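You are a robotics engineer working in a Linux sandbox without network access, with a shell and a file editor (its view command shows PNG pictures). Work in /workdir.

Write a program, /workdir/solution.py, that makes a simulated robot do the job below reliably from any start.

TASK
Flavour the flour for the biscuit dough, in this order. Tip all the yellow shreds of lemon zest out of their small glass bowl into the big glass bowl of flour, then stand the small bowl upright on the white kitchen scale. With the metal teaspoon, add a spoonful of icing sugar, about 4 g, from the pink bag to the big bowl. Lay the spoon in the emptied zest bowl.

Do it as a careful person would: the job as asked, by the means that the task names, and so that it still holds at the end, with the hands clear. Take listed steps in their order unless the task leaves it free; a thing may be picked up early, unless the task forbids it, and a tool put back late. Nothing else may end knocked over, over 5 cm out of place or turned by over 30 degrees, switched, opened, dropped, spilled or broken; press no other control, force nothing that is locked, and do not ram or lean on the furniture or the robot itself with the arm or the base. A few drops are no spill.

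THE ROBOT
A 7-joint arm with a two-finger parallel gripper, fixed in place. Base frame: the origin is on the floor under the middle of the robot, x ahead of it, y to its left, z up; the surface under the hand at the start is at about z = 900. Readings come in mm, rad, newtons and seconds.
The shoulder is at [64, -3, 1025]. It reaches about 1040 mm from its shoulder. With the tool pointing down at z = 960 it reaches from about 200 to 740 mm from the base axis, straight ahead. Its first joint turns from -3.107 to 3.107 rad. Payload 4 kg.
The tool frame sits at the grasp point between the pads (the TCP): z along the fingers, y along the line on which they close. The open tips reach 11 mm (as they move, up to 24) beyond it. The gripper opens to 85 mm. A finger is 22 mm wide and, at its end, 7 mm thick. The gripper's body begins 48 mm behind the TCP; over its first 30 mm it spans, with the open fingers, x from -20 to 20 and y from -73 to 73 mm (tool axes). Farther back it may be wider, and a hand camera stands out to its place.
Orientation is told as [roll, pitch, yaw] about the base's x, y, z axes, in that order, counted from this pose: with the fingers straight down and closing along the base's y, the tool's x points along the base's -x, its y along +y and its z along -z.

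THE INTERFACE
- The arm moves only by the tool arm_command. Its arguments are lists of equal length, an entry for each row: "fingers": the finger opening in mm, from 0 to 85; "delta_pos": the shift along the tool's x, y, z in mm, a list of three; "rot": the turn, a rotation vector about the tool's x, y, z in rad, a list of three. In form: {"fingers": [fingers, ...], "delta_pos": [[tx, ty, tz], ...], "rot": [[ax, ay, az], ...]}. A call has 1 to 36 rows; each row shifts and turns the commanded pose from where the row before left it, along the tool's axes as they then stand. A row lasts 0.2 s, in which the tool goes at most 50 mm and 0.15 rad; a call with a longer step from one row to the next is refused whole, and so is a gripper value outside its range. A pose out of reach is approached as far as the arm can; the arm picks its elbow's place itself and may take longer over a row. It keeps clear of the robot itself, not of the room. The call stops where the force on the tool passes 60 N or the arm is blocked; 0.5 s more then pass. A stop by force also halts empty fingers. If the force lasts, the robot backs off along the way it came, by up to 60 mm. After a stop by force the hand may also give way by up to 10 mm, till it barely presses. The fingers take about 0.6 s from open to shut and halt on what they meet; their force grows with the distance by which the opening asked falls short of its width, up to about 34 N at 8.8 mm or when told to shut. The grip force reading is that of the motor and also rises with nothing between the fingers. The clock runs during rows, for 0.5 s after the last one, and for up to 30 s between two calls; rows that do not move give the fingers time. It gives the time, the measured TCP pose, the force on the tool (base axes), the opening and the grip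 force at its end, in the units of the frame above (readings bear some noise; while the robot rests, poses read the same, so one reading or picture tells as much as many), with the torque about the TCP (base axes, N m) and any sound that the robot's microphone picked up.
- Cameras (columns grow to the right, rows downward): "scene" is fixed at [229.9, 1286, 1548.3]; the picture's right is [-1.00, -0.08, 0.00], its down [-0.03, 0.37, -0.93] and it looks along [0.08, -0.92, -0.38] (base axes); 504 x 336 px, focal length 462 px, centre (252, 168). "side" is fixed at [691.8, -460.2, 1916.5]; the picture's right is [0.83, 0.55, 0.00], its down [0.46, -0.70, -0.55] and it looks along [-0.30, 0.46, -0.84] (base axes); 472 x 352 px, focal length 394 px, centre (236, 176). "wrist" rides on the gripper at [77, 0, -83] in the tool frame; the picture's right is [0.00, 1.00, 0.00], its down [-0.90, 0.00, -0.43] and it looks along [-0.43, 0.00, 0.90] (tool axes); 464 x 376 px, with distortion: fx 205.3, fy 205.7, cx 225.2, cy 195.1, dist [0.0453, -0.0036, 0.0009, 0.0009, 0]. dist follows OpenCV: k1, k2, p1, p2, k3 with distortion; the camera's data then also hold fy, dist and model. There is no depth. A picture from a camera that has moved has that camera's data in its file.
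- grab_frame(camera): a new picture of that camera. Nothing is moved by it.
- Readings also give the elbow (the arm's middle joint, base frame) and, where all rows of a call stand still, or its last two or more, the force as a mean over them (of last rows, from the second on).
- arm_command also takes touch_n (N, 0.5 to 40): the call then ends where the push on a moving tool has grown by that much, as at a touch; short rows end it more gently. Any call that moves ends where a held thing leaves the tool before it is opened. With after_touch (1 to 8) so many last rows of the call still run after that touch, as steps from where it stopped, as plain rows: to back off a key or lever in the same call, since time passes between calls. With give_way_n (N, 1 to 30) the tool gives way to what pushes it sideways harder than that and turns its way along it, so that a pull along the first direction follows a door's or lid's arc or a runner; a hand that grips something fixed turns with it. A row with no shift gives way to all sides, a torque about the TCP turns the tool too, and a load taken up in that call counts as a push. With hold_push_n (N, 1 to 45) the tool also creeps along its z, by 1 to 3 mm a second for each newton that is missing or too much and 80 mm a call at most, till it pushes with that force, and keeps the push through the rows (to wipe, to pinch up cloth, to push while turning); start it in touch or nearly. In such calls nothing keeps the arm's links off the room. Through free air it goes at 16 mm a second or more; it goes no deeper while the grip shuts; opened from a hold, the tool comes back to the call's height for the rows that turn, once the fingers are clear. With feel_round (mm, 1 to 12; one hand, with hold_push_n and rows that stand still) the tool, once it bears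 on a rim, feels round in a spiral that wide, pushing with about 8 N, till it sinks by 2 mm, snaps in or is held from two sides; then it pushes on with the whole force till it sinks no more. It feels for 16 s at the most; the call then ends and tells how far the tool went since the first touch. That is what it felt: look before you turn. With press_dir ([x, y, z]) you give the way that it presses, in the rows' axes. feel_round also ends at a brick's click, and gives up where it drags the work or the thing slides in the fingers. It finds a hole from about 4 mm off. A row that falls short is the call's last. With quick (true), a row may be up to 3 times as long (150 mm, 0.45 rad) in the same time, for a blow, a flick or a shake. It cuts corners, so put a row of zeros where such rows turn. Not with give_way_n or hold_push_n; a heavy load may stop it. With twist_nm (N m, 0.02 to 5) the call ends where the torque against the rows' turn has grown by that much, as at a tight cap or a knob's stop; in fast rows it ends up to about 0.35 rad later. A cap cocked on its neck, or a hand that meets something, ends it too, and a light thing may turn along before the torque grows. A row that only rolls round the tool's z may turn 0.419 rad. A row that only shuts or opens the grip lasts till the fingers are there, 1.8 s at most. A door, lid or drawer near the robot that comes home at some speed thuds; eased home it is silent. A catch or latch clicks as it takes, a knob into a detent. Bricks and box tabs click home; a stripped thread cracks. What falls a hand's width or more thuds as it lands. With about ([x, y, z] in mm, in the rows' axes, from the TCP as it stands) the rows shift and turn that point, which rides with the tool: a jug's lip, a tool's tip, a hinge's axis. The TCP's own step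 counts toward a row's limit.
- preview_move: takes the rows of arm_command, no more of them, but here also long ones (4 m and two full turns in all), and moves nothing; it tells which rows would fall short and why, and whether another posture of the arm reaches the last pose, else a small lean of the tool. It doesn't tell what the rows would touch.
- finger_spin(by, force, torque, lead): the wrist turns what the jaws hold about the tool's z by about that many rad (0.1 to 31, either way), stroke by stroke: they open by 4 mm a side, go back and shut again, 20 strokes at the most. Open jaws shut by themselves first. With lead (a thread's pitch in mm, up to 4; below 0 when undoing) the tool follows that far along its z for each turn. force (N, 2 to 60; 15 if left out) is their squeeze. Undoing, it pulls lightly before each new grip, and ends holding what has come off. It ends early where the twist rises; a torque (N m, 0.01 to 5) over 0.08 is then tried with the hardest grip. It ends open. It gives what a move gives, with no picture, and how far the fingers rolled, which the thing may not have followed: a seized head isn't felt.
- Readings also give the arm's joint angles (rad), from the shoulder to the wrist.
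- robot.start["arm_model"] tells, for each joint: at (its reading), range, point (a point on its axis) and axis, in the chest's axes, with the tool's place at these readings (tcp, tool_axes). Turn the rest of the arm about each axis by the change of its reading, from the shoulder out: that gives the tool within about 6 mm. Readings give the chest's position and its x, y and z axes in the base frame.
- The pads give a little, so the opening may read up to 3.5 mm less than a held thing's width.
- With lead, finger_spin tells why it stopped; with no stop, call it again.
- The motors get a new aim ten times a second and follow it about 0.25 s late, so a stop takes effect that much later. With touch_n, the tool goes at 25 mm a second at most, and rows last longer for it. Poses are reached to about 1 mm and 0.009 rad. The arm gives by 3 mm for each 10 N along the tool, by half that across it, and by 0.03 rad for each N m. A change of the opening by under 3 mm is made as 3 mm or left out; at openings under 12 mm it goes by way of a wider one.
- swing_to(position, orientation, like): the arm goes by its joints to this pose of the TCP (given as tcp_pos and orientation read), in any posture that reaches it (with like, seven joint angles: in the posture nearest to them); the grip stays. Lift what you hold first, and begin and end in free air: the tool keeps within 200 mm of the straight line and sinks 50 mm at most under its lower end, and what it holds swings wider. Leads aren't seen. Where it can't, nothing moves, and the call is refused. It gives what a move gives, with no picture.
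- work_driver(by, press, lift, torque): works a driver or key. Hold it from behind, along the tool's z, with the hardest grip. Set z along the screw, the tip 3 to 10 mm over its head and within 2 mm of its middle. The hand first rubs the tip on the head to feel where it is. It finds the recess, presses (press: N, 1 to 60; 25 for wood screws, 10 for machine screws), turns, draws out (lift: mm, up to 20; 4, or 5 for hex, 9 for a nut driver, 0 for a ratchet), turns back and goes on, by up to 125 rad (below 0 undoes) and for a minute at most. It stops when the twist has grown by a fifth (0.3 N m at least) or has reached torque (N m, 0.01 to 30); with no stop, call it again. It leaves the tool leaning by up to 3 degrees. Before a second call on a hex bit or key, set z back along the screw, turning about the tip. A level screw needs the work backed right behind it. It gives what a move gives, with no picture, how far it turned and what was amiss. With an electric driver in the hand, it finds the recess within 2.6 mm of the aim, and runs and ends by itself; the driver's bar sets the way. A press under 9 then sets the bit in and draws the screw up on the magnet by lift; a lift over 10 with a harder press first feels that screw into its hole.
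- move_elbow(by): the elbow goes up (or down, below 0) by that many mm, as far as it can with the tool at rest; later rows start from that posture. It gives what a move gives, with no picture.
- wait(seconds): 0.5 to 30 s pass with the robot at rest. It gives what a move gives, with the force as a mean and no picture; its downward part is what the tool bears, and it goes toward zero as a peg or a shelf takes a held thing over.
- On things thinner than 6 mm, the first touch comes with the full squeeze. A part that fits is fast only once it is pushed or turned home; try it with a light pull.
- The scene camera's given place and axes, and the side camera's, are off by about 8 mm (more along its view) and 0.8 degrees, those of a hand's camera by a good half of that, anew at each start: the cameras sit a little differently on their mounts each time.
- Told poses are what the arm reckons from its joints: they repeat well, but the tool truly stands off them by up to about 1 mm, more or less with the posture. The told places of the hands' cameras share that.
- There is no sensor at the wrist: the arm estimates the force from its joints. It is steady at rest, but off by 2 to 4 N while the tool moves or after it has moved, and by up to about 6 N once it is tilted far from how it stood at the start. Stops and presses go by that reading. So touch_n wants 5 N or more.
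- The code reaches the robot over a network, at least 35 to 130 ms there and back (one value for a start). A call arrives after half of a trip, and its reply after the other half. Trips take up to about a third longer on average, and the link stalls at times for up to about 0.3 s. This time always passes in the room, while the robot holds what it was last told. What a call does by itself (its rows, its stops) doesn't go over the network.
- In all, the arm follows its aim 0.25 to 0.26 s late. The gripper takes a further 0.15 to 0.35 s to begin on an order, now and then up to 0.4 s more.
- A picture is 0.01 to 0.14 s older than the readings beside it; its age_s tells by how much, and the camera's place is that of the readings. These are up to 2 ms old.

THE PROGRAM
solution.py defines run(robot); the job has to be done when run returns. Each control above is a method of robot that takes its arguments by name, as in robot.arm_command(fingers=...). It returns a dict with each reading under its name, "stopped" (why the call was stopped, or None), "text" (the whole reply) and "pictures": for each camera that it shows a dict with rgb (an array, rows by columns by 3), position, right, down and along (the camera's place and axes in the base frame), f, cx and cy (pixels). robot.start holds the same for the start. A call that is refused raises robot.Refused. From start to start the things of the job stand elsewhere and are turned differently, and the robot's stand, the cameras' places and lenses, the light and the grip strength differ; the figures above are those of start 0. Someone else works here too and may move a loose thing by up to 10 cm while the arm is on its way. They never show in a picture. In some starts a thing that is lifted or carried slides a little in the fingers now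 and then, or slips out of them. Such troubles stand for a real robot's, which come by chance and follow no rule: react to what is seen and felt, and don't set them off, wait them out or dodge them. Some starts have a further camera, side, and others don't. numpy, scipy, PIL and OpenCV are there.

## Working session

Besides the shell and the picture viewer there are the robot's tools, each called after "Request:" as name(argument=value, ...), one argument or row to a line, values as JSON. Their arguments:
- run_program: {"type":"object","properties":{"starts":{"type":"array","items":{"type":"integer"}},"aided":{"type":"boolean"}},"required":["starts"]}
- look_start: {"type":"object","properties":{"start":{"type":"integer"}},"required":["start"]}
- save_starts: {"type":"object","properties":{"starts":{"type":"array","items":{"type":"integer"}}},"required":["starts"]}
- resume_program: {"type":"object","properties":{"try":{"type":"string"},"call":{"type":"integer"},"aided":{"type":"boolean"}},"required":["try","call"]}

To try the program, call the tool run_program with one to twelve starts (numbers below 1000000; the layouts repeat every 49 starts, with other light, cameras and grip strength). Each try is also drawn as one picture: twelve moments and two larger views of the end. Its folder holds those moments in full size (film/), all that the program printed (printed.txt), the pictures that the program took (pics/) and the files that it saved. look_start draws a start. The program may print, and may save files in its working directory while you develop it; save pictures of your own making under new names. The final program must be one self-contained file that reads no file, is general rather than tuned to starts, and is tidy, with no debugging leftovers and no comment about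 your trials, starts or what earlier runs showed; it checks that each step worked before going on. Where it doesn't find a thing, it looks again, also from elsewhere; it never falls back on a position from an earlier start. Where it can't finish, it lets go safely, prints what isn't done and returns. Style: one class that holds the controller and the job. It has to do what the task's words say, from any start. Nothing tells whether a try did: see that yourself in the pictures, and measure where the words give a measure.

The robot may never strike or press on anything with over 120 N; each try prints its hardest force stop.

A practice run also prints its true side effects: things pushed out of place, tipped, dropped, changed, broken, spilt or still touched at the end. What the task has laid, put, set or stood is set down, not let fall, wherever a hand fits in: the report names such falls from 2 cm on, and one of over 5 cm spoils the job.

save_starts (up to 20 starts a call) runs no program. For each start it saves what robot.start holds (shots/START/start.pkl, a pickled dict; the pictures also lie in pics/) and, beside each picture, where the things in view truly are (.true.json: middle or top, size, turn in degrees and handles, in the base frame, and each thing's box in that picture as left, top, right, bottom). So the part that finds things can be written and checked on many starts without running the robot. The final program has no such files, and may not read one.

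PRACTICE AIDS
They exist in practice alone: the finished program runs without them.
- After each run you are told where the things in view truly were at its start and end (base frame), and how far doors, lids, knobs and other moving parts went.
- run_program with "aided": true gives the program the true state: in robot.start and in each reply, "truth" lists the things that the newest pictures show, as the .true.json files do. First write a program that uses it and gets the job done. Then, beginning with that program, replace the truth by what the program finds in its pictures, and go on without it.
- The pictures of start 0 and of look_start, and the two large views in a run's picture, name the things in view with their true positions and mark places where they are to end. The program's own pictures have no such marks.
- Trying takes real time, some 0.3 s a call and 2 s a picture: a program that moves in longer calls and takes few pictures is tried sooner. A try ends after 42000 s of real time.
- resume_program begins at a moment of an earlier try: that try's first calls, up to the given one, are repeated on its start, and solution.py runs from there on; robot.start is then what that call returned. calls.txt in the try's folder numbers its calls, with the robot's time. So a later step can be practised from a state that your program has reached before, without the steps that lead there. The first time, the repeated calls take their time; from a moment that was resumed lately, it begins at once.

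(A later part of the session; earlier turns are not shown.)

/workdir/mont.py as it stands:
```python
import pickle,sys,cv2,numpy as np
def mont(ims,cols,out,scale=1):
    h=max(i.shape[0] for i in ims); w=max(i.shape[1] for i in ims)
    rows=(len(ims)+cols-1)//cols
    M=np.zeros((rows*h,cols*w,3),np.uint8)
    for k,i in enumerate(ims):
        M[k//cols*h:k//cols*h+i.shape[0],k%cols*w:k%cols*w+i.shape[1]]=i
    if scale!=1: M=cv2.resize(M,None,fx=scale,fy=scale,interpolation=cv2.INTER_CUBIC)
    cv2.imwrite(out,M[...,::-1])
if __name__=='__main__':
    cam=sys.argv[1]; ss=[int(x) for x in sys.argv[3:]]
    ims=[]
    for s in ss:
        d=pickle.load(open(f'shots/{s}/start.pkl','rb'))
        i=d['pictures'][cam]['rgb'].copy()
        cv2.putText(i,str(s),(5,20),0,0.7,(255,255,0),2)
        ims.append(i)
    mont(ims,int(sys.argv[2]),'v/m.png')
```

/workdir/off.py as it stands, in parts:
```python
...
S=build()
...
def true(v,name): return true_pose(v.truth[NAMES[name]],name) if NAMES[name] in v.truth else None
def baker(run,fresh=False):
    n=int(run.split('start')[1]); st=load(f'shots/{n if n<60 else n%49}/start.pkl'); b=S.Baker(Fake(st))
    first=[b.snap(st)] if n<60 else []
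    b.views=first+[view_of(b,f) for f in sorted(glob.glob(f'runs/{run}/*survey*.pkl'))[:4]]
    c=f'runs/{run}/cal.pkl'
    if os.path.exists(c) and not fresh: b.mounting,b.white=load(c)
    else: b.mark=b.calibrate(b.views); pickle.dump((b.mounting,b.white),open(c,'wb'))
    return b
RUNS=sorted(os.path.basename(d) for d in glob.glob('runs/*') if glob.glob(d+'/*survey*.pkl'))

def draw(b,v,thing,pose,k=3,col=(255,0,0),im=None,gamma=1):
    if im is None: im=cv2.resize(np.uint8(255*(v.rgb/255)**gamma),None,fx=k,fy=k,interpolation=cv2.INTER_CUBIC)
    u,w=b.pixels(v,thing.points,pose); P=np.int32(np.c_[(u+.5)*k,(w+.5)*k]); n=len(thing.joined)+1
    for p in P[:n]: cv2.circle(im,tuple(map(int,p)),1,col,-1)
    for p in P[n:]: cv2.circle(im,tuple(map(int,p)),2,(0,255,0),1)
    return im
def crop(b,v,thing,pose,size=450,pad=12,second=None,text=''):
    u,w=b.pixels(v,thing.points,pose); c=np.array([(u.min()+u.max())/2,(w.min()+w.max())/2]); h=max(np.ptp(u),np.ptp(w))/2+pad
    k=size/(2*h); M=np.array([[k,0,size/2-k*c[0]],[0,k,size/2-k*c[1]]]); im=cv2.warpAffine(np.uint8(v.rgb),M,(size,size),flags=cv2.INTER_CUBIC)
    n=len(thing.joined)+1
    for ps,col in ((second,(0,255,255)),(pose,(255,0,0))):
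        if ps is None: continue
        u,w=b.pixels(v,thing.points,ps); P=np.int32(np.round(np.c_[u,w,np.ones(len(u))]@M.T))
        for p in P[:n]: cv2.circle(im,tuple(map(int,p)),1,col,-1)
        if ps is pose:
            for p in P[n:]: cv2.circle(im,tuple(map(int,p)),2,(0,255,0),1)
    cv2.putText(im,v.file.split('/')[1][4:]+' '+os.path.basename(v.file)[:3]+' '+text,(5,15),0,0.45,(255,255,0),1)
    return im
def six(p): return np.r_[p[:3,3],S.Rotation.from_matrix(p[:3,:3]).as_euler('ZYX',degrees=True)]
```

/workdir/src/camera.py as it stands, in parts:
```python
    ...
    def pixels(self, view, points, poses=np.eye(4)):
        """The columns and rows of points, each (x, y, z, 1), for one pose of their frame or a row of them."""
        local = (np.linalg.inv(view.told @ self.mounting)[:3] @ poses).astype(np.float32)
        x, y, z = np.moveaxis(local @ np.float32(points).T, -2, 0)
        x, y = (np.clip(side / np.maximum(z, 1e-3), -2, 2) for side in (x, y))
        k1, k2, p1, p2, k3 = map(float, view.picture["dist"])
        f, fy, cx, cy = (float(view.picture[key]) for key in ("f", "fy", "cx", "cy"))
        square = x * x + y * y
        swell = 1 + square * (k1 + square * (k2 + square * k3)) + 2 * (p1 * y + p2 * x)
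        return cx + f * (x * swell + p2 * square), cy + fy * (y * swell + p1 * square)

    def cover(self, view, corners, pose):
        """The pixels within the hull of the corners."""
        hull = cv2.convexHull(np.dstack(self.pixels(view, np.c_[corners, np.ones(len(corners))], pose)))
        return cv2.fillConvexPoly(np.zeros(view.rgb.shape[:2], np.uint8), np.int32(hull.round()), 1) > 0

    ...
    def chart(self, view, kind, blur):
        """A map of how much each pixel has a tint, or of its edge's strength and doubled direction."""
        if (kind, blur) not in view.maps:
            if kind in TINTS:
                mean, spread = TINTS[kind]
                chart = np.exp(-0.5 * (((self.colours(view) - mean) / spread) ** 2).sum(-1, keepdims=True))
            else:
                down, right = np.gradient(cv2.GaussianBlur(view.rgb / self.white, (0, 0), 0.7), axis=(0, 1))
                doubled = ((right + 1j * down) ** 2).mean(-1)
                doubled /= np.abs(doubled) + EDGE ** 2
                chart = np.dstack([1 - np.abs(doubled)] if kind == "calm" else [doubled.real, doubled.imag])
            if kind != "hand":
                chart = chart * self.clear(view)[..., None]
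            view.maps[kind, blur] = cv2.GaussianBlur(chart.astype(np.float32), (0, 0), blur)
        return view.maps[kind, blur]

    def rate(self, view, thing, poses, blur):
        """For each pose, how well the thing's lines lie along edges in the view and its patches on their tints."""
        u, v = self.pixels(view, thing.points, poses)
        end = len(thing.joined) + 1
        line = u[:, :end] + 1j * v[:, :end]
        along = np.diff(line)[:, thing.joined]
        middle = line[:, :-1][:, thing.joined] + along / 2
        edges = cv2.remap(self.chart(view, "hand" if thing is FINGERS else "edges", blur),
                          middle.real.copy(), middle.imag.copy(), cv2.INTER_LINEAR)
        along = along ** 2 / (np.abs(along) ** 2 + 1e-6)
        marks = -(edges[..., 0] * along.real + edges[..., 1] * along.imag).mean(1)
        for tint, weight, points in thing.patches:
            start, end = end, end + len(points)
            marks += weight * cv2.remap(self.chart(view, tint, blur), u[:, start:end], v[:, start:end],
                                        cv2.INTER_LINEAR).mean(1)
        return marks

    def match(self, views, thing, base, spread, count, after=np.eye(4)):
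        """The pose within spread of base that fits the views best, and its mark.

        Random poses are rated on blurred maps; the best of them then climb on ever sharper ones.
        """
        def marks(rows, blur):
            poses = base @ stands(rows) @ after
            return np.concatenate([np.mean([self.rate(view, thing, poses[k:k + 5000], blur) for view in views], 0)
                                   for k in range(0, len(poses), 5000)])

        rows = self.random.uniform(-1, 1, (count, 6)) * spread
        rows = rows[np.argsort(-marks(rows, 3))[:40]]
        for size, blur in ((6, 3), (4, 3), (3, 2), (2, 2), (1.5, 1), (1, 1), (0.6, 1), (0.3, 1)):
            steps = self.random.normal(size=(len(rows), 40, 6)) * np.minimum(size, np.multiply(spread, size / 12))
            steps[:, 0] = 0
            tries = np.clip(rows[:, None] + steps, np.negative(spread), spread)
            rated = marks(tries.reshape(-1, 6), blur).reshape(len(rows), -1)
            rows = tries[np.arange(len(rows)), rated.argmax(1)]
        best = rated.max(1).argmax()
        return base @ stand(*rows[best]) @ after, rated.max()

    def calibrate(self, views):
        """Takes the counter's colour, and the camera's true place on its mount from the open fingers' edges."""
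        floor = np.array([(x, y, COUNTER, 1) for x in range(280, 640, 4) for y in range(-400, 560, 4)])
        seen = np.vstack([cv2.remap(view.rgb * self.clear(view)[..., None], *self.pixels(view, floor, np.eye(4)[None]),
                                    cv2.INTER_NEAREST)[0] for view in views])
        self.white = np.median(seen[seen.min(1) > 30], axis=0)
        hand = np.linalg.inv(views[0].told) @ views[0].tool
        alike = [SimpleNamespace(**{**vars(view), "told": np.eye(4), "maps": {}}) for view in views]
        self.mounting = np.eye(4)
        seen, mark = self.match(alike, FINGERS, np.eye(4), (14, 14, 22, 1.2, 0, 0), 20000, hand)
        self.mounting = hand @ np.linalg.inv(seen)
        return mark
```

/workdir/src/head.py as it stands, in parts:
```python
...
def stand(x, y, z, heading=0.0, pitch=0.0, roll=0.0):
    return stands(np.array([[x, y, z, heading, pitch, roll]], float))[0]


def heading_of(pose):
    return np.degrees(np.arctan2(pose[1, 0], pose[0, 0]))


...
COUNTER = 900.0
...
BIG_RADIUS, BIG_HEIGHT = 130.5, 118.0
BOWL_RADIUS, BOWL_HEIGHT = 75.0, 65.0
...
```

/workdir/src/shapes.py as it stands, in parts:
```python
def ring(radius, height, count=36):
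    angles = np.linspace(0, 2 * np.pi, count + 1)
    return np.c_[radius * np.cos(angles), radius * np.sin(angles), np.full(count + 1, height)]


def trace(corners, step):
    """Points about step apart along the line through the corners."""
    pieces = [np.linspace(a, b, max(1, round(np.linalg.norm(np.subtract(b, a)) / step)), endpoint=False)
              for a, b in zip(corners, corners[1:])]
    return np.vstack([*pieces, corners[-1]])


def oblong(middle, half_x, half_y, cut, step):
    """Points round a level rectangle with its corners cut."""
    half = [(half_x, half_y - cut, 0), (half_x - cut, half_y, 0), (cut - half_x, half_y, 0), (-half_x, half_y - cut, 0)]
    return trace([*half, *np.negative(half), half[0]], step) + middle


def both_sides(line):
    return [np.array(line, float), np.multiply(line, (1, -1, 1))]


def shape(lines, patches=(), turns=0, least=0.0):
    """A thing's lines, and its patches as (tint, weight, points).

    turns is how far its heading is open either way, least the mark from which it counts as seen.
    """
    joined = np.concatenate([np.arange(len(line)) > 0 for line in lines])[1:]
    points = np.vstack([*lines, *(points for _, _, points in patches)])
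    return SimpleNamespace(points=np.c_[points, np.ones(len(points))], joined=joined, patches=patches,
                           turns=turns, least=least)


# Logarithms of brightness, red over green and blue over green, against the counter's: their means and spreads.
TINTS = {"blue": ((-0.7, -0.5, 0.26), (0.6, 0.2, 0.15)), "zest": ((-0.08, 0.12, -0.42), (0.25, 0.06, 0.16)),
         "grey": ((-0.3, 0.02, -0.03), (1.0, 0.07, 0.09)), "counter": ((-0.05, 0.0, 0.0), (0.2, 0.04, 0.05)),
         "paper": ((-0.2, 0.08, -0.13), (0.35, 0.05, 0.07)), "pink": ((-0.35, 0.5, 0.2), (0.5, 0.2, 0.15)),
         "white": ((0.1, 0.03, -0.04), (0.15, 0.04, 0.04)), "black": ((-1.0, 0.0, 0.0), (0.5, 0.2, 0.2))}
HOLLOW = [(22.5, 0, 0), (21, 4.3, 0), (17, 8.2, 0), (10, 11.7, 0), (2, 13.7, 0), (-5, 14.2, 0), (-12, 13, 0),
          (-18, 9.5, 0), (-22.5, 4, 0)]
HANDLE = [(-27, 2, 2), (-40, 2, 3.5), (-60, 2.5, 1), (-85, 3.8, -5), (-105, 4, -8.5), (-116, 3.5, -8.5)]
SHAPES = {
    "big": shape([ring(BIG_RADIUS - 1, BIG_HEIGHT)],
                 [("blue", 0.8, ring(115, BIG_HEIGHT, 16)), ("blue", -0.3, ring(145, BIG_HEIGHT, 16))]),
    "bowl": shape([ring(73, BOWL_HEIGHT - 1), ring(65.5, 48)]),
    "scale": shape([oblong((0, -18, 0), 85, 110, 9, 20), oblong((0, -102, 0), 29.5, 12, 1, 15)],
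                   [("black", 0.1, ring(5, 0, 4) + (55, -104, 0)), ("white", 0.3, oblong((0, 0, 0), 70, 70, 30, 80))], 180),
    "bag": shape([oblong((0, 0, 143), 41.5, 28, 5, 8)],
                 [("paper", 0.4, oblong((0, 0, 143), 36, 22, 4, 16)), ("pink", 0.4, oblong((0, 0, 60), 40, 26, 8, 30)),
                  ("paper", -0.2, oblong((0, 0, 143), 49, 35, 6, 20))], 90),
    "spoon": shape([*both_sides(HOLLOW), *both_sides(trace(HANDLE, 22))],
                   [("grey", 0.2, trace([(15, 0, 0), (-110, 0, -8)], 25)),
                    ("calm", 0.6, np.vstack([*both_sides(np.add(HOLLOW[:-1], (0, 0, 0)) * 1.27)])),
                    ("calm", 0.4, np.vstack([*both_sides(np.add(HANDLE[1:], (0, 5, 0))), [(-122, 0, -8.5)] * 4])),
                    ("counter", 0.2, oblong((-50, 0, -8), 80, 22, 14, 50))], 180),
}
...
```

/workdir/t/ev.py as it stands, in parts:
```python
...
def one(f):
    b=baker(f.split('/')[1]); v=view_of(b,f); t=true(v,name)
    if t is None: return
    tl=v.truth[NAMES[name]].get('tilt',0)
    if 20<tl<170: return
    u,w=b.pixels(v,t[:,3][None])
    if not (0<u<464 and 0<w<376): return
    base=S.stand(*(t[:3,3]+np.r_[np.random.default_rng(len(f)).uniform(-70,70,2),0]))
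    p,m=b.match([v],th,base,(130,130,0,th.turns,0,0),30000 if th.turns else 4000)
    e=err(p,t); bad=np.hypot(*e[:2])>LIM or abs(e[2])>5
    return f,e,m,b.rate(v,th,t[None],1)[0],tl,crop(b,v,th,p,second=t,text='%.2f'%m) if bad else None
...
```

View /workdir/v/m.png

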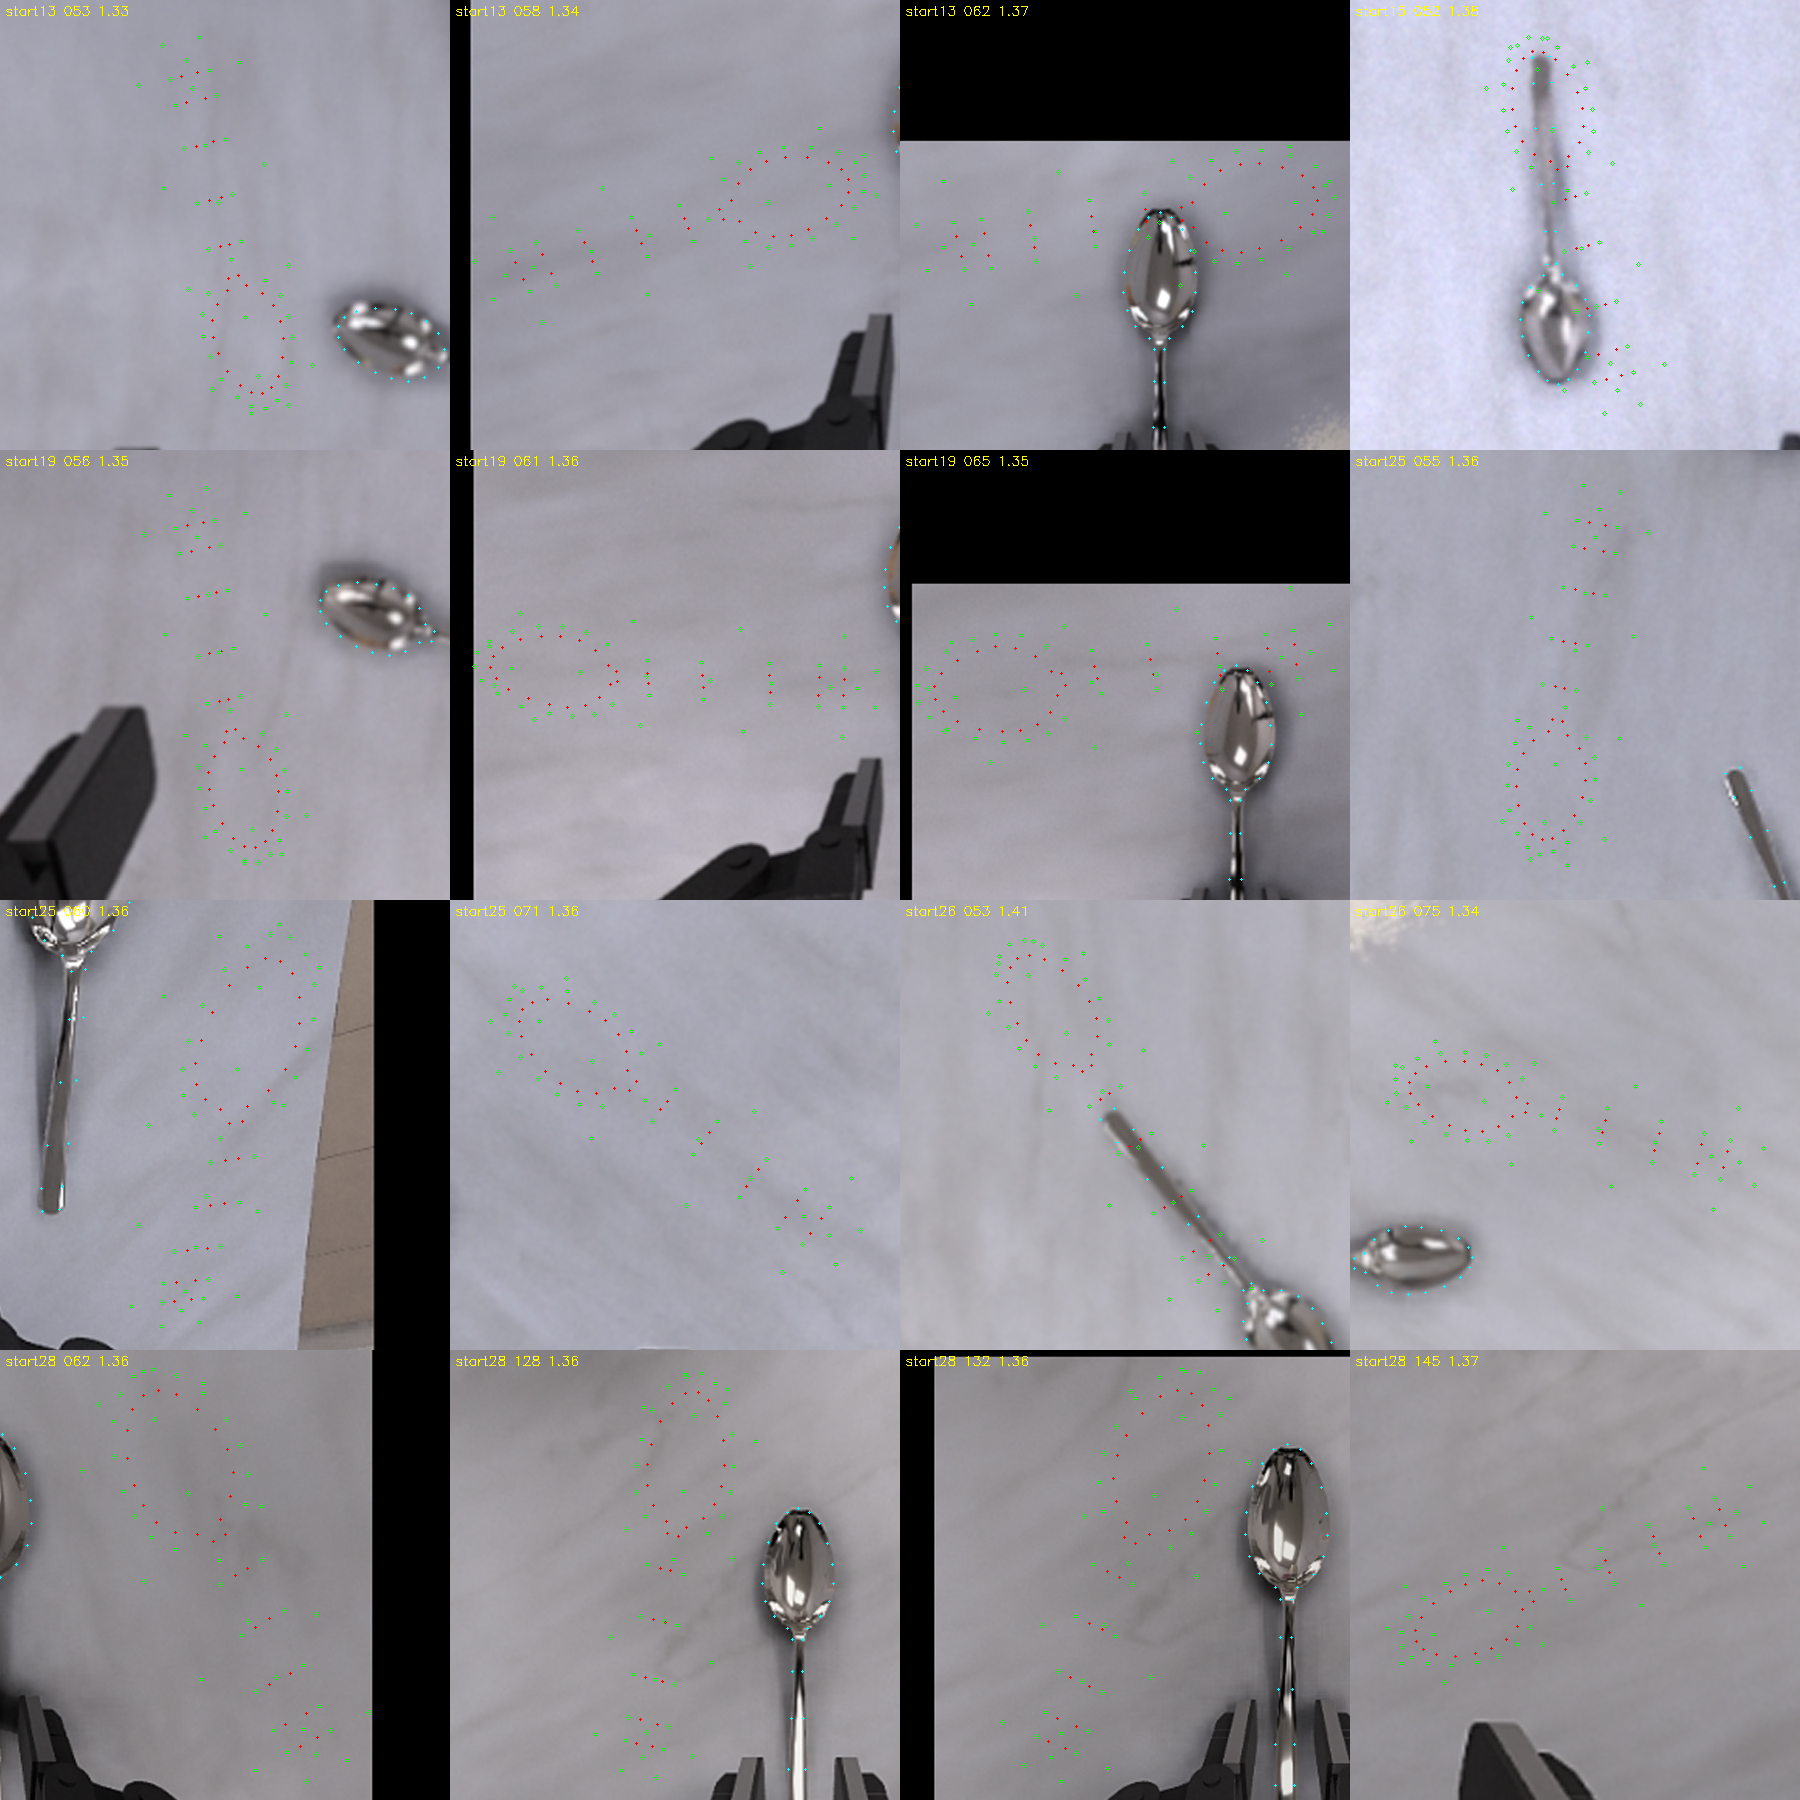

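```bash
cd /workdir && python - <<'E'
s=open('/workdir/src/camera.py').read()
i=s.index('    def rate('); j=s.index('    def match(')
s=s[:i]+'''    def rate(self, view, thing, poses, blur):
        """For each pose, the geometric mean of how well the thing's parts lie on their edges and tints."""
        total = 0
        for kind, weight, points in thing.parts:
            u, v = self.pixels(view, points, poses)
            if kind in ("edge", "finger"):
                along = np.diff(u + 1j * v) ** 2
                edges = cv2.remap(self.chart(view, kind, blur), (u[:, 1:] + u[:, :-1]) / 2, (v[:, 1:] + v[:, :-1]) / 2,
                                  cv2.INTER_LINEAR)
                marks = -(edges[..., 0] * along.real + edges[..., 1] * along.imag) / (np.abs(along) + 1e-6)
            else:
                marks = cv2.remap(self.chart(view, kind, blur), u, v, cv2.INTER_LINEAR)
            total += weight * np.log(np.maximum(marks.mean(1), 0) + 0.03)
        return np.exp(total / sum(weight for _, weight, _ in thing.parts))

'''+s[j:]
s=s.replace('if kind != "hand":','if kind != "finger":')
s=s.replace("local @ np.float32(points).T, -2, 0)","local[..., :3] @ np.float32(points).T + local[..., 3:], -2, 0)")
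s=s.replace("of points, each (x, y, z, 1), for","of points, for")
s=s.replace("self.pixels(view, np.c_[corners, np.ones(len(corners))], pose)","self.pixels(view, corners, pose)")
s=s.replace("[(x, y, COUNTER, 1) for","[(x, y, COUNTER) for")
open('/workdir/src/camera.py','w').write(s)
s=open('/workdir/src/shapes.py').read()
s=s[:s.index('def both_sides')]+'''def both_sides(line):
    """Along the line and back along its mirror image."""
    return np.vstack([line, np.multiply(line, (1, -1, 1))[::-1]])


def shape(*parts, turns=0, least=0.0):
    """A thing's parts, each (kind, weight, points): an edge along the points, or a tint or calm at them.

    turns is how far its heading is open either way, least the mark from which it counts as seen.
    """
    return SimpleNamespace(parts=parts, turns=turns, least=least)


# Logarithms of brightness, red over green and blue over green, against the counter's: their means and spreads.
TINTS = {"blue": ((-0.7, -0.5, 0.26), (0.6, 0.2, 0.15)), "zest": ((-0.08, 0.12, -0.42), (0.25, 0.06, 0.16)),
         "grey": ((-0.3, 0.02, -0.03), (1.0, 0.07, 0.09)), "counter": ((-0.1, 0.0, 0.0), (0.3, 0.04, 0.05)),
         "paper": ((-0.2, 0.08, -0.13), (0.35, 0.05, 0.07)), "pink": ((-0.35, 0.5, 0.2), (0.5, 0.2, 0.15)),
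         "white": ((0.1, 0.03, -0.04), (0.15, 0.04, 0.04)), "black": ((-1.0, 0.0, 0.0), (0.5, 0.2, 0.2))}
HOLLOW = both_sides([(-22.5, 4, 0), (-18, 9.5, 0), (-12, 13, 0), (-5, 14.2, 0), (2, 13.7, 0), (10, 11.7, 0),
                     (17, 8.2, 0), (20.5, 5, 0), (22.3, 2, 0)])
HANDLE = trace([(-27, 2, 2), (-40, 2, 3.5), (-60, 2.5, 1), (-85, 3.8, -5), (-105, 4, -8.5), (-116.5, 3.5, -8.5)], 12)
PAD = trace([(11, 49.5, 11), (11, 42.5, 11), (-11, 42.5, 11), (-11, 42.5, -26), (11, 42.5, -26), (11, 49.5, -26),
             (11, 49.5, 11)], 3)
FINGERS = shape(("finger", 1, PAD), ("finger", 1, PAD * (1, -1, 1)))
SHAPES = {
    "big": shape(("edge", 1, ring(BIG_RADIUS - 1, BIG_HEIGHT)), ("blue", 1, ring(115, BIG_HEIGHT, 16))),
    "bowl": shape(("edge", 1, ring(73, BOWL_HEIGHT - 1)), ("edge", 1, ring(65.5, 48)), ("grey", 1, ring(60, 55, 12))),
    "scale": shape(("edge", 2, oblong((0, -18, 0), 85, 110, 9, 20)), ("edge", 0.5, oblong((0, -102, 0), 29.5, 12, 1, 15)),
                   ("white", 1, oblong((0, 0, 0), 70, 70, 30, 80)), turns=180),
    "bag": shape(("edge", 3, oblong((0, 0, 143), 41.5, 28, 5, 8)), ("paper", 1, oblong((0, 0, 143), 36, 22, 4, 16)),
                 ("pink", 0.3, oblong((0, 0, 60), 40, 26, 8, 30)), ("counter", 1, ring(80, 0, 12)), turns=90),
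    "spoon": shape(("edge", 1, HOLLOW), ("edge", 1, both_sides(HANDLE)), ("calm", 1, HOLLOW[1:-1] * 1.3),
                   ("calm", 0.7, both_sides(HANDLE[1:] + (0, 6, 0))), ("calm", 0.3, np.array([(-123, 0, -8.5), (-127, 0, -8.5)])),
                   ("grey", 0.5, HANDLE[::2] * (1, 0, 1)), turns=180),
}

'''
open('/workdir/src/shapes.py','w').write(s)
s=open('/workdir/off.py').read()
i=s.index('def draw('); j=s.index('def six(')
s=s[:i]+'''def crop(b,v,thing,pose,size=450,pad=12,second=None,text=''):
    u,w=b.pixels(v,np.vstack([p for _,_,p in thing.parts]),pose); c=np.array([(u.min()+u.max())/2,(w.min()+w.max())/2]); h=max(np.ptp(u),np.ptp(w))/2+pad
    k=size/(2*h); M=np.array([[k,0,size/2-k*c[0]],[0,k,size/2-k*c[1]]]); im=cv2.warpAffine(np.uint8(v.rgb),M,(size,size),flags=cv2.INTER_CUBIC)
    for ps,col in ((second,(0,255,255)),(pose,(255,0,0))):
        if ps is None: continue
        for kind,_,pts in thing.parts:
            u,w=b.pixels(v,pts,ps); P=np.int32(np.round(np.c_[u,w,np.ones(len(u))]@M.T))
            for p in P:
                if kind in('edge','finger'): cv2.circle(im,tuple(map(int,p)),1,col,-1)
                elif ps is pose: cv2.circle(im,tuple(map(int,p)),1,(0,255,0),-1)
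    cv2.putText(im,v.file.split('/')[1][4:]+' '+os.path.basename(v.file)[:3]+' '+text,(5,15),0,0.45,(255,255,0),1)
    return im
'''+s[j:]
open('/workdir/off.py','w').write(s)
E
sed -i 's/b.pixels(v,t\[:,3\]\[None\])/b.pixels(v,t[:3,3][None])/' t/ev.py
export OMP_NUM_THREADS=1 OPENBLAS_NUM_THREADS=1; for n in big scale bowl bag; do echo $n; python t/ev.py $n "020*/*=$n" "021*/0[0-5]*=$n"; done; python t/ev.py spoon "020*/*=spoon" "021*/0[0-5]*=spoon"
```

```text
big
locate 14 mean [1.1 0.3 0. ] sd [1.3 0.9 0. ] marks [0.75 0.77 0.78 0.82]
recheck 8 mean [-0.6 -1.3  0. ] sd [1.1 1.4 0. ] marks [0.34 0.4  0.45 0.49]
start15/028 p_zest.recheck=big [6.4 2.8 0. ] 0.30 true 0.22 tilt 0
start19/031 p_zest.recheck=big [4.5 3.2 0. ] 0.33 true 0.27 tilt 0
start25/031 p_zest.recheck=big [11.6 -2.7  0. ] 0.31 true 0.26 tilt 0
start28/028 p_zest.recheck=big [1.3 6.6 0. ] 0.29 true 0.26 tilt 0
scale
locate 6 mean [-0.1 -0.1 -0.2] sd [0.6 1.3 0.1] marks [0.62 0.63 0.64 0.66]
recheck 5 mean [ 0.4 -0.4 -0.3] sd [1.4 0.9 0.2] marks [0.46 0.47 0.52 0.55]
start13/035 bowl.recheck=scale [  2.  -38.3   0. ] 0.48 true 0.37 tilt 0
bowl
locate 19 mean [-0.4  0.1  0. ] sd [2.1 1.1 0. ] marks [0.64 0.67 0.71 0.82]
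recheck 12 mean [ 0.3 -0.5  0. ] sd [1.3 2.  0. ] marks [0.31 0.5  0.54 0.61]
start13/024 nfirm.recheck=bowl [ 1. -5.  0.] 0.33 true 0.22 tilt 0
start19/026 nfirm.recheck=bowl [-1. -6.  0.] 0.38 true 0.29 tilt 0
start25/026 nfirm.recheck=bowl [ 44.7 133.3   0. ] 0.36 true 0.28 tilt 0
start26/024 nfirm.recheck=bowl [-0.1 -5.7  0. ] 0.34 true 0.27 tilt 0
start28/023 nfirm.recheck=bowl [ 19.2 125.2   0. ] 0.35 true 0.29 tilt 0
bag
locate 25 mean [-0.6 -1.7  0.7] sd [1.  1.2 0.8] marks [0.46 0.48 0.51 0.56]
recheck 30 mean [-0.9 -1.3  0.2] sd [0.9 0.9 0.9] marks [0.38 0.4  0.43 0.49]
locate 19 mean [1.2 0.6 0.3] sd [1.2 1.5 1.6] marks [0.56 0.6  0.65 0.69]
recheck 37 mean [0.5 0.1 0. ] sd [1.2 1.5 1. ] marks [0.58 0.64 0.69 0.74]
start13/053 te.look_from=spoon [ 5.8 -7.6 -2.1] 0.61 true 0.46 tilt 0
start15/052 te.look_from=spoon [-0.3  6.5  3.5] 0.60 true 0.56 tilt 0
start25/060 firm.recheck=spoon [-2.4  5.6  3. ] 0.61 true 0.41 tilt 13
start28/145 te.look_from=spoon [ 13.8 104.2 -79.7] 0.58 true 0.53 tilt 5
start34/021 firm.recheck=spoon [ -51.4   -8.8 -177.2] 0.41 true 0.28 tilt 18
start34/031 te.look_from=spoon [5.2 5.  2.3] 0.64 true 0.61 tilt 18
start34/036 firm.recheck=spoon [1.2 5.  2. ] 0.65 true 0.57 tilt 18
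start37/032 te.look_from=spoon [102.5 -80.8  89.7] 0.64 true 0.28 tilt 176
start38/017 firm.recheck=spoon [1.4 6.8 8. ] 0.48 true 0.22 tilt 3
start39/012 te.look_from=spoon [0.8 5.  2.1] 0.64 true 0.60 tilt 0
start39/017 firm.recheck=spoon [ 6.3 -2.9 -0. ] 0.60 true 0.45 tilt 1
start46/012 te.look_from=spoon [5.6 2.4 0.3] 0.69 true 0.55 tilt 0
start47/017 firm.recheck=spoon [9.7 2.6 1.6] 0.68 true 0.45 tilt 0
start47/027 te.look_from=spoon [1.1 6.4 4.1] 0.58 true 0.53 tilt 0
```

View /workdir/v/m.png

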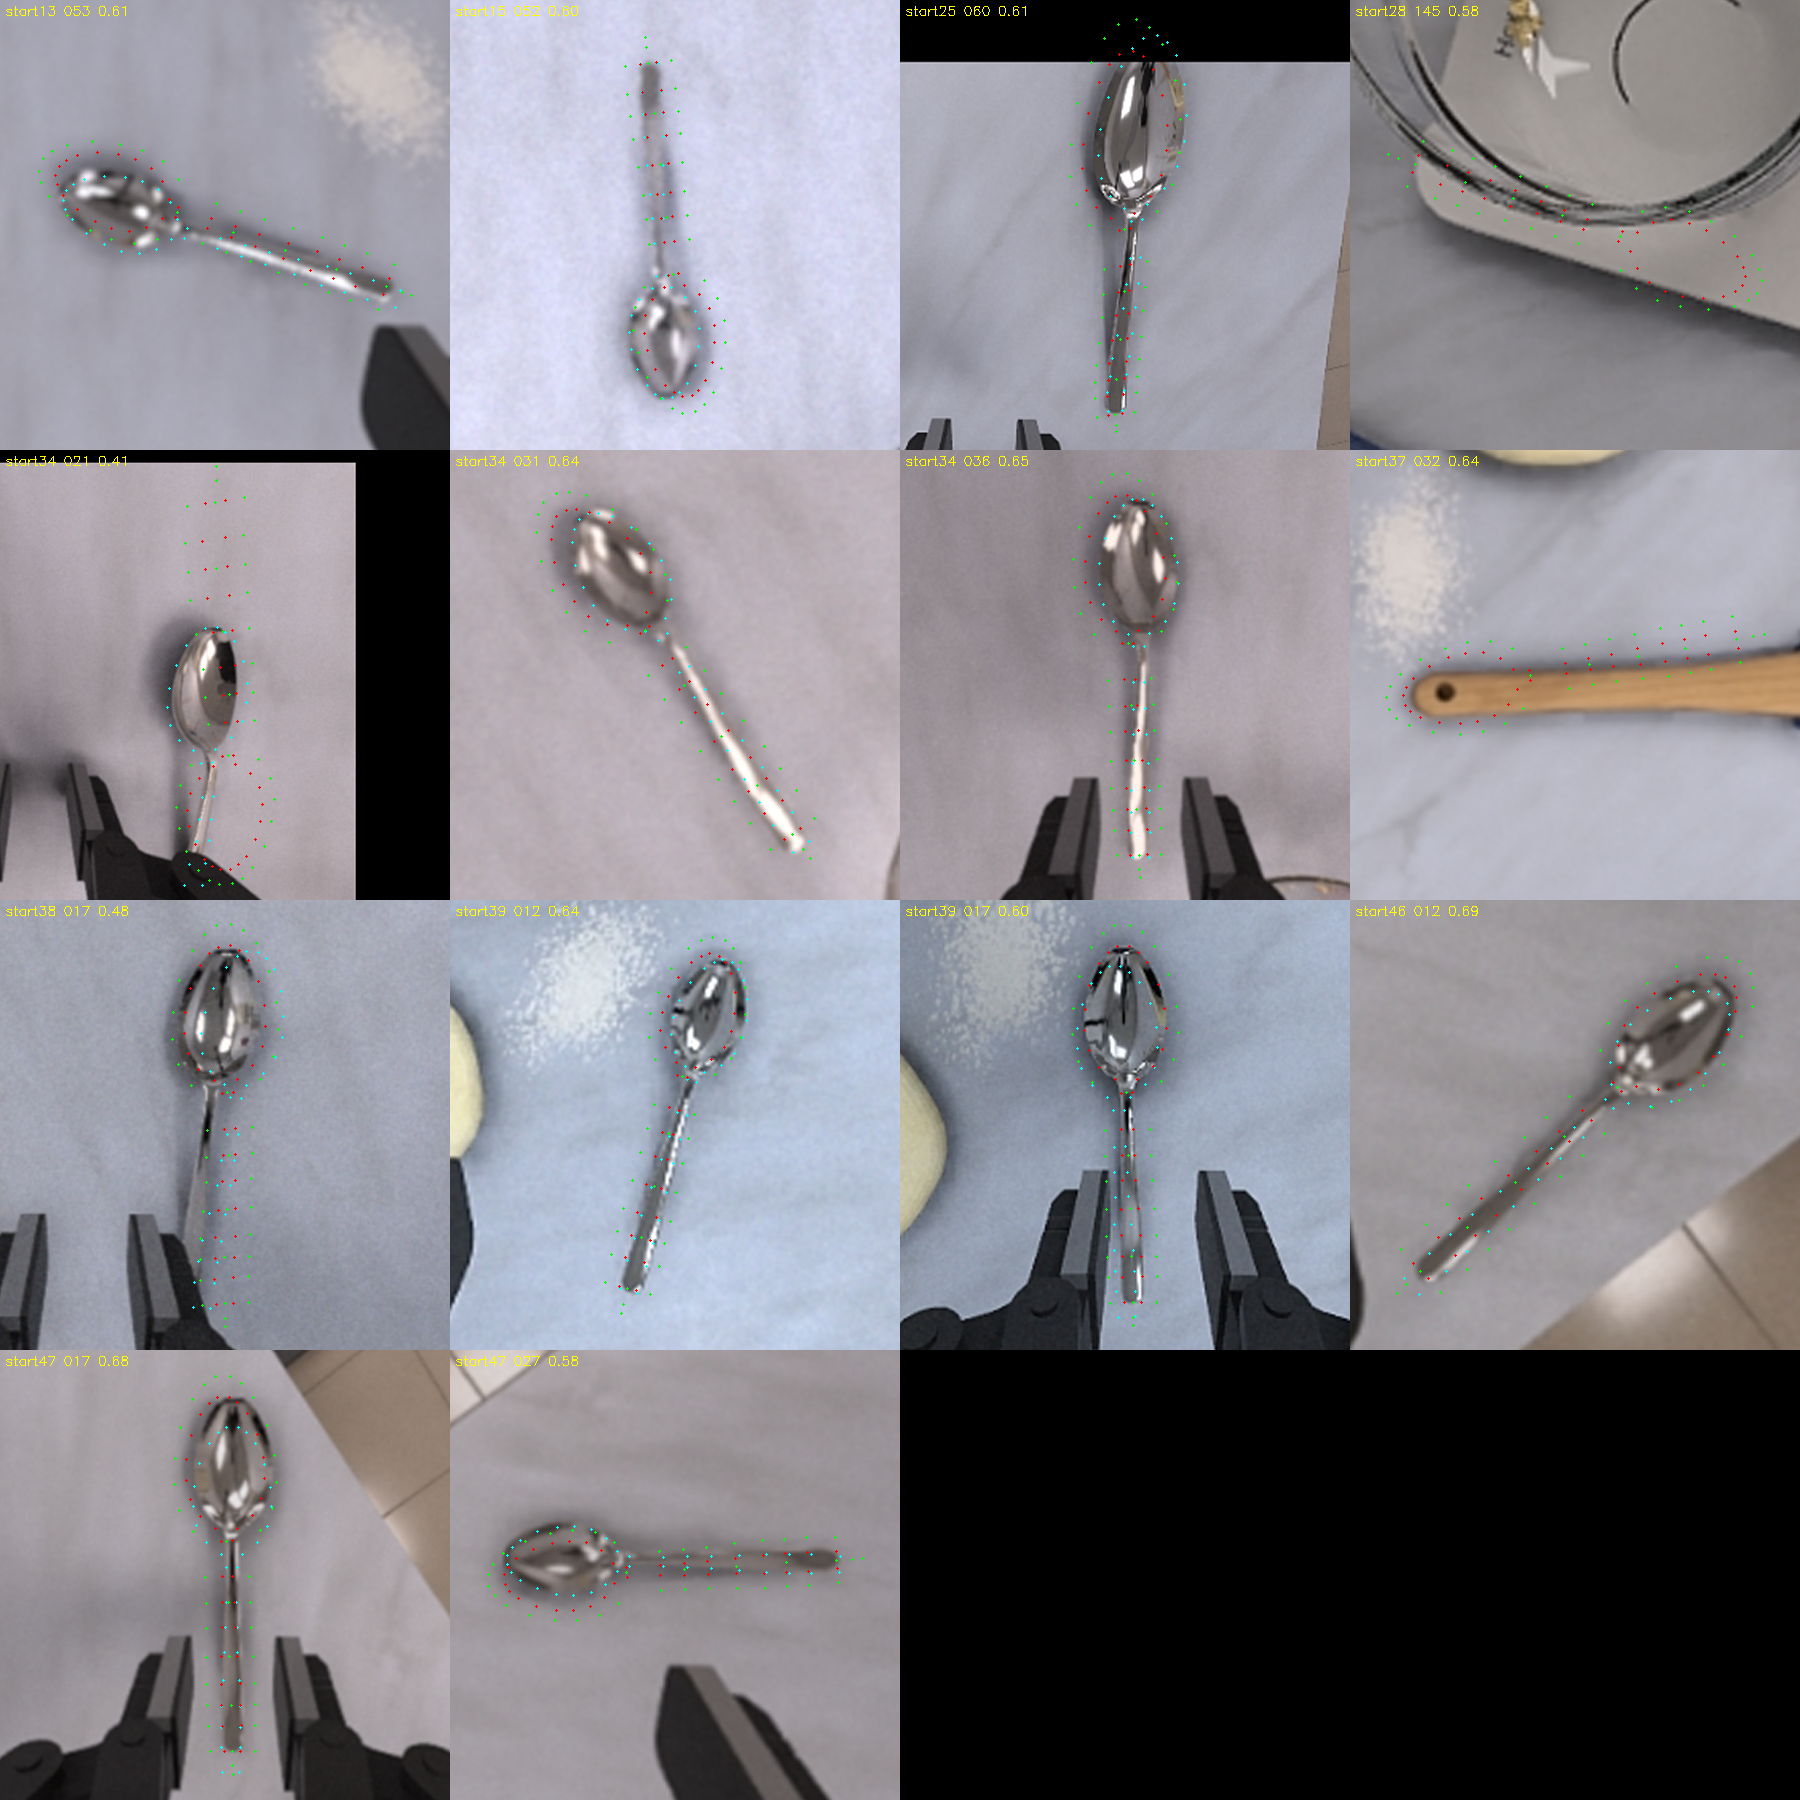

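```bash
cd /workdir && cat > t/gl.py <<'E'
"""true mark vs best false mark, in survey views (global) and locate views"""
import sys; sys.path.insert(0,'.')
from off import *
from multiprocessing import Pool
np.set_printoptions(suppress=True,linewidth=200)
name=sys.argv[1]; th=S.SHAPES[name]
S.EDGE=float(os.environ.get('EDGE',0.04))
Z=dict(scale=918,spoon=910.5).get(name,900); MID=np.array([-47 if name=='spoon' else 0,0,0,1])
N={0:20000,90:60000,180:150000}[th.turns]
def err(p,t):
    d=(np.linalg.inv(t)@p); h=S.heading_of(d)
    h=0 if not th.turns else (h+th.turns)%(2*th.turns)-th.turns
    return np.r_[(d[:2,3] if th.turns else (p-t)[:2,3]),h]
def one(r):
    b=baker(r); t=[true(v,name) for v in b.views[1:] if true(v,name) is not None][0]
    rate=b.rate; T=[];F=[]
    for v in b.views[1:]:
        b.rate=rate
        p,m=b.match([v],th,S.stand(525,75,Z),(375,675,0,th.turns,0,0),N); T.append((m,p,v))
        b.rate=lambda v,th,P,bl: rate(v,th,P,bl)*(np.linalg.norm((P@MID-t@MID)[:,:2],axis=1)>70)
        p,m=b.match([v],th,S.stand(525,75,Z),(375,675,0,th.turns,0,0),N); F.append((m,p,v))
    m,p,v=max(T,key=lambda x:x[0]); mf,pf,vf=max(F,key=lambda x:x[0]); e=err(p,t)
    return r,e,m,mf,crop(b,v,th,p,300,second=t,text='%.2f'%m),crop(b,vf,th,pf,300,text='F %.2f'%mf)
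cv2.setNumThreads(1); t0=time.time()
with Pool(2) as P: R=P.map(one,RUNS)
print(name,'true',np.percentile([r[2] for r in R],(0,10,50,100)).round(2),'false',np.percentile([r[3] for r in R],(0,50,90,100)).round(2),'%.0fs'%(time.time()-t0))
e=np.array([r[1] for r in R]); print('  err',np.percentile(np.hypot(e[:,0],e[:,1]),(50,90,100)).round(1))
for r in R:
    if np.hypot(*r[1][:2])>12 or abs(r[1][2])>10 or r[2]-r[3]<0.04: print('  ',r[0],r[1].round(1),round(r[2],2),round(r[3],2))
R.sort(key=lambda r:r[2]-r[3]); mont([r[4] for r in R[:6]]+[r[5] for r in R[:6]],6,f'v/g_{name}.png')
E
python - <<'E'
s=open('/workdir/src/camera.py').read()
s=s.replace('''                chart = np.dstack([1 - np.abs(doubled)] if kind == "calm" else [doubled.real, doubled.imag])
''','''                chart = np.dstack({"busy": [np.abs(doubled)], "calm": [1 - np.abs(doubled)]}.get(
                    kind, [doubled.real, doubled.imag]))
''')
open('/workdir/src/camera.py','w').write(s)
s=open('/workdir/src/shapes.py').read()
i=s.index('    "spoon": shape('); j=s.rindex('}')
s=s[:i]+'''    "spoon": shape(("edge", 1, HOLLOW), ("edge", 1, both_sides(HANDLE)), ("calm", 1, HOLLOW[1:-1] * 1.35),
                   ("calm", 0.5, HANDLE[1:] + (0, 7, 0)), ("calm", 0.5, HANDLE[1:] * (1, -1, 1) - (0, 7, 0)),
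                   ("calm", 0.3, np.array([(-123, 0, -8.5), (-127, 0, -8.5)])),
                   ("busy", 1, HOLLOW[::2] * 0.7), ("grey", 0.5, HOLLOW[::3] * 0.6),
                   ("grey", 0.5, HANDLE[::2] * (1, 0, 1)), turns=180),
'''+s[j:]
open('/workdir/src/shapes.py','w').write(s)
E
export OMP_NUM_THREADS=1 OPENBLAS_NUM_THREADS=1; for e in 0.04 0.07; do echo EDGE $e; EDGE=$e python t/ev.py spoon "020*/*=spoon" "021*/0[0-5]*=spoon"; EDGE=$e python t/gl.py spoon; done
```

```text
EDGE 0.04
locate 20 mean [1.  1.  0.6] sd [1.3 2.2 1.8] marks [0.6  0.64 0.68 0.72]
recheck 36 mean [0.4 0.3 0.2] sd [1.3 1.9 1.1] marks [0.6  0.64 0.68 0.74]
start13/053 te.look_from=spoon [ 5.1 -6.6 -1.4] 0.68 true 0.54 tilt 0
start15/052 te.look_from=spoon [-0.7  6.5  3.6] 0.65 true 0.62 tilt 0
start25/060 firm.recheck=spoon [-2.2  6.3  3.2] 0.62 true 0.47 tilt 13
start28/058 firm.recheck=spoon [0.3 5.2 2.7] 0.71 true 0.67 tilt 0
start34/017 firm.recheck=spoon [4.4 8.5 1.5] 0.69 true 0.50 tilt 8
start34/021 firm.recheck=spoon [-51.   -0.6 174. ] 0.41 true 0.34 tilt 18
start37/032 te.look_from=spoon [103.2 -79.6  89. ] 0.58 true 0.32 tilt 176
start38/017 firm.recheck=spoon [1.5 6.8 8. ] 0.54 true 0.29 tilt 3
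start39/012 te.look_from=spoon [1.3 5.4 2.5] 0.70 true 0.66 tilt 0
start39/017 firm.recheck=spoon [7.2 0.5 2.4] 0.60 true 0.48 tilt 1
start46/012 te.look_from=spoon [ 6.1  1.8 -0.1] 0.72 true 0.63 tilt 0
start47/012 te.look_from=spoon [0.9 5.9 2.3] 0.69 true 0.67 tilt 0
start47/017 firm.recheck=spoon [9.5 3.6 2.1] 0.71 true 0.53 tilt 0
start47/027 te.look_from=spoon [0.7 6.6 4.1] 0.63 true 0.58 tilt 0
spoon true [0.63 0.64 0.67 0.71] false [0.62 0.63 0.66 0.67] 52s
  err [   3.6  933.7 1010.9]
   018_start4 [ 5.9 -1.8  1.4] 0.67 0.64
   019_start5 [ 4.7 -1.5 -0.1] 0.66 0.63
   019_start6 [0.9 2.4 0.3] 0.67 0.64
   019_start9 [-4.2 11.   7.3] 0.63 0.62
   020_start13 [ 5.5 -3.9  0.6] 0.66 0.63
   020_start19 [-898.9  462.4   49. ] 0.67 0.67
   020_start26 [1.3 6.2 3.7] 0.67 0.64
   020_start28 [-2.1  0.3  0.1] 0.66 0.63
   021_start34 [-0.   2.6  0.6] 0.67 0.64
   021_start37 [-988.  -124.9  137.2] 0.64 0.64
   021_start40 [942.9  49.3 -49.4] 0.64 0.64
   021_start46 [ 1.2 12.2  5.4] 0.64 0.63
   021_start47 [566.1 711.5 -62.1] 0.67 0.67
EDGE 0.07
locate 25 mean [ 0.9 -0.   0.1] sd [1.5 1.3 1.2] marks [0.54 0.58 0.62 0.68]
recheck 38 mean [ 0.4 -0.   0.2] sd [1.3 1.9 1.2] marks [0.53 0.55 0.6  0.7 ]
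start13/053 te.look_from=spoon [ 4.2 -6.  -1. ] 0.62 true 0.50 tilt 0
start25/060 firm.recheck=spoon [-1.5  6.3  3.4] 0.55 true 0.41 tilt 13
start34/017 firm.recheck=spoon [ 2.6  4.4 -0.4] 0.59 true 0.44 tilt 8
start34/021 firm.recheck=spoon [ -51.6   -9.2 -176.8] 0.36 true 0.29 tilt 18
start37/032 te.look_from=spoon [103.1 -80.7  89.3] 0.49 true 0.28 tilt 176
start38/017 firm.recheck=spoon [1.4 6.7 8.1] 0.47 true 0.24 tilt 3
start47/017 firm.recheck=spoon [ 8.9 -2.1 -1.3] 0.62 true 0.45 tilt 0
spoon true [0.61 0.62 0.64 0.69] false [0.59 0.62 0.64 0.64] 52s
  err [   3.8  963.9 1016.8]
   018_start2 [-0.2  2.1 -0.5] 0.65 0.63
   018_start3 [-0.  -3.2  0.2] 0.66 0.62
   018_start4 [ 5.9 -1.9  1.3] 0.61 0.61
   019_start5 [-864.9  317.7  111.1] 0.62 0.62
   019_start6 [0.7 2.2 0.5] 0.64 0.62
   019_start8 [-1.3 -2.9 -0.6] 0.64 0.61
   019_start9 [446.8 913.3  10.8] 0.61 0.61
   020_start13 [-874.6  313.8  114.5] 0.62 0.62
   020_start15 [ 2.1 -2.7 -1.4] 0.63 0.61
   020_start19 [-878.7  416.4  109.6] 0.64 0.64
   020_start26 [781.9 316.3 -28.1] 0.63 0.63
   020_start28 [-2.2  0.1  0.1] 0.64 0.62
   021_start34 [-0.7  1.9  0.2] 0.64 0.63
   021_start35 [ 1.4 -1.6  0.4] 0.65 0.62
   021_start37 [-988.  -124.6  137.1] 0.64 0.64
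   021_start40 [943.   48.6 -49.2] 0.63 0.63
   021_start46 [923.9 136.6 -44.1] 0.62 0.62
   021_start47 [566.  712.3 -61.7] 0.64 0.64
```

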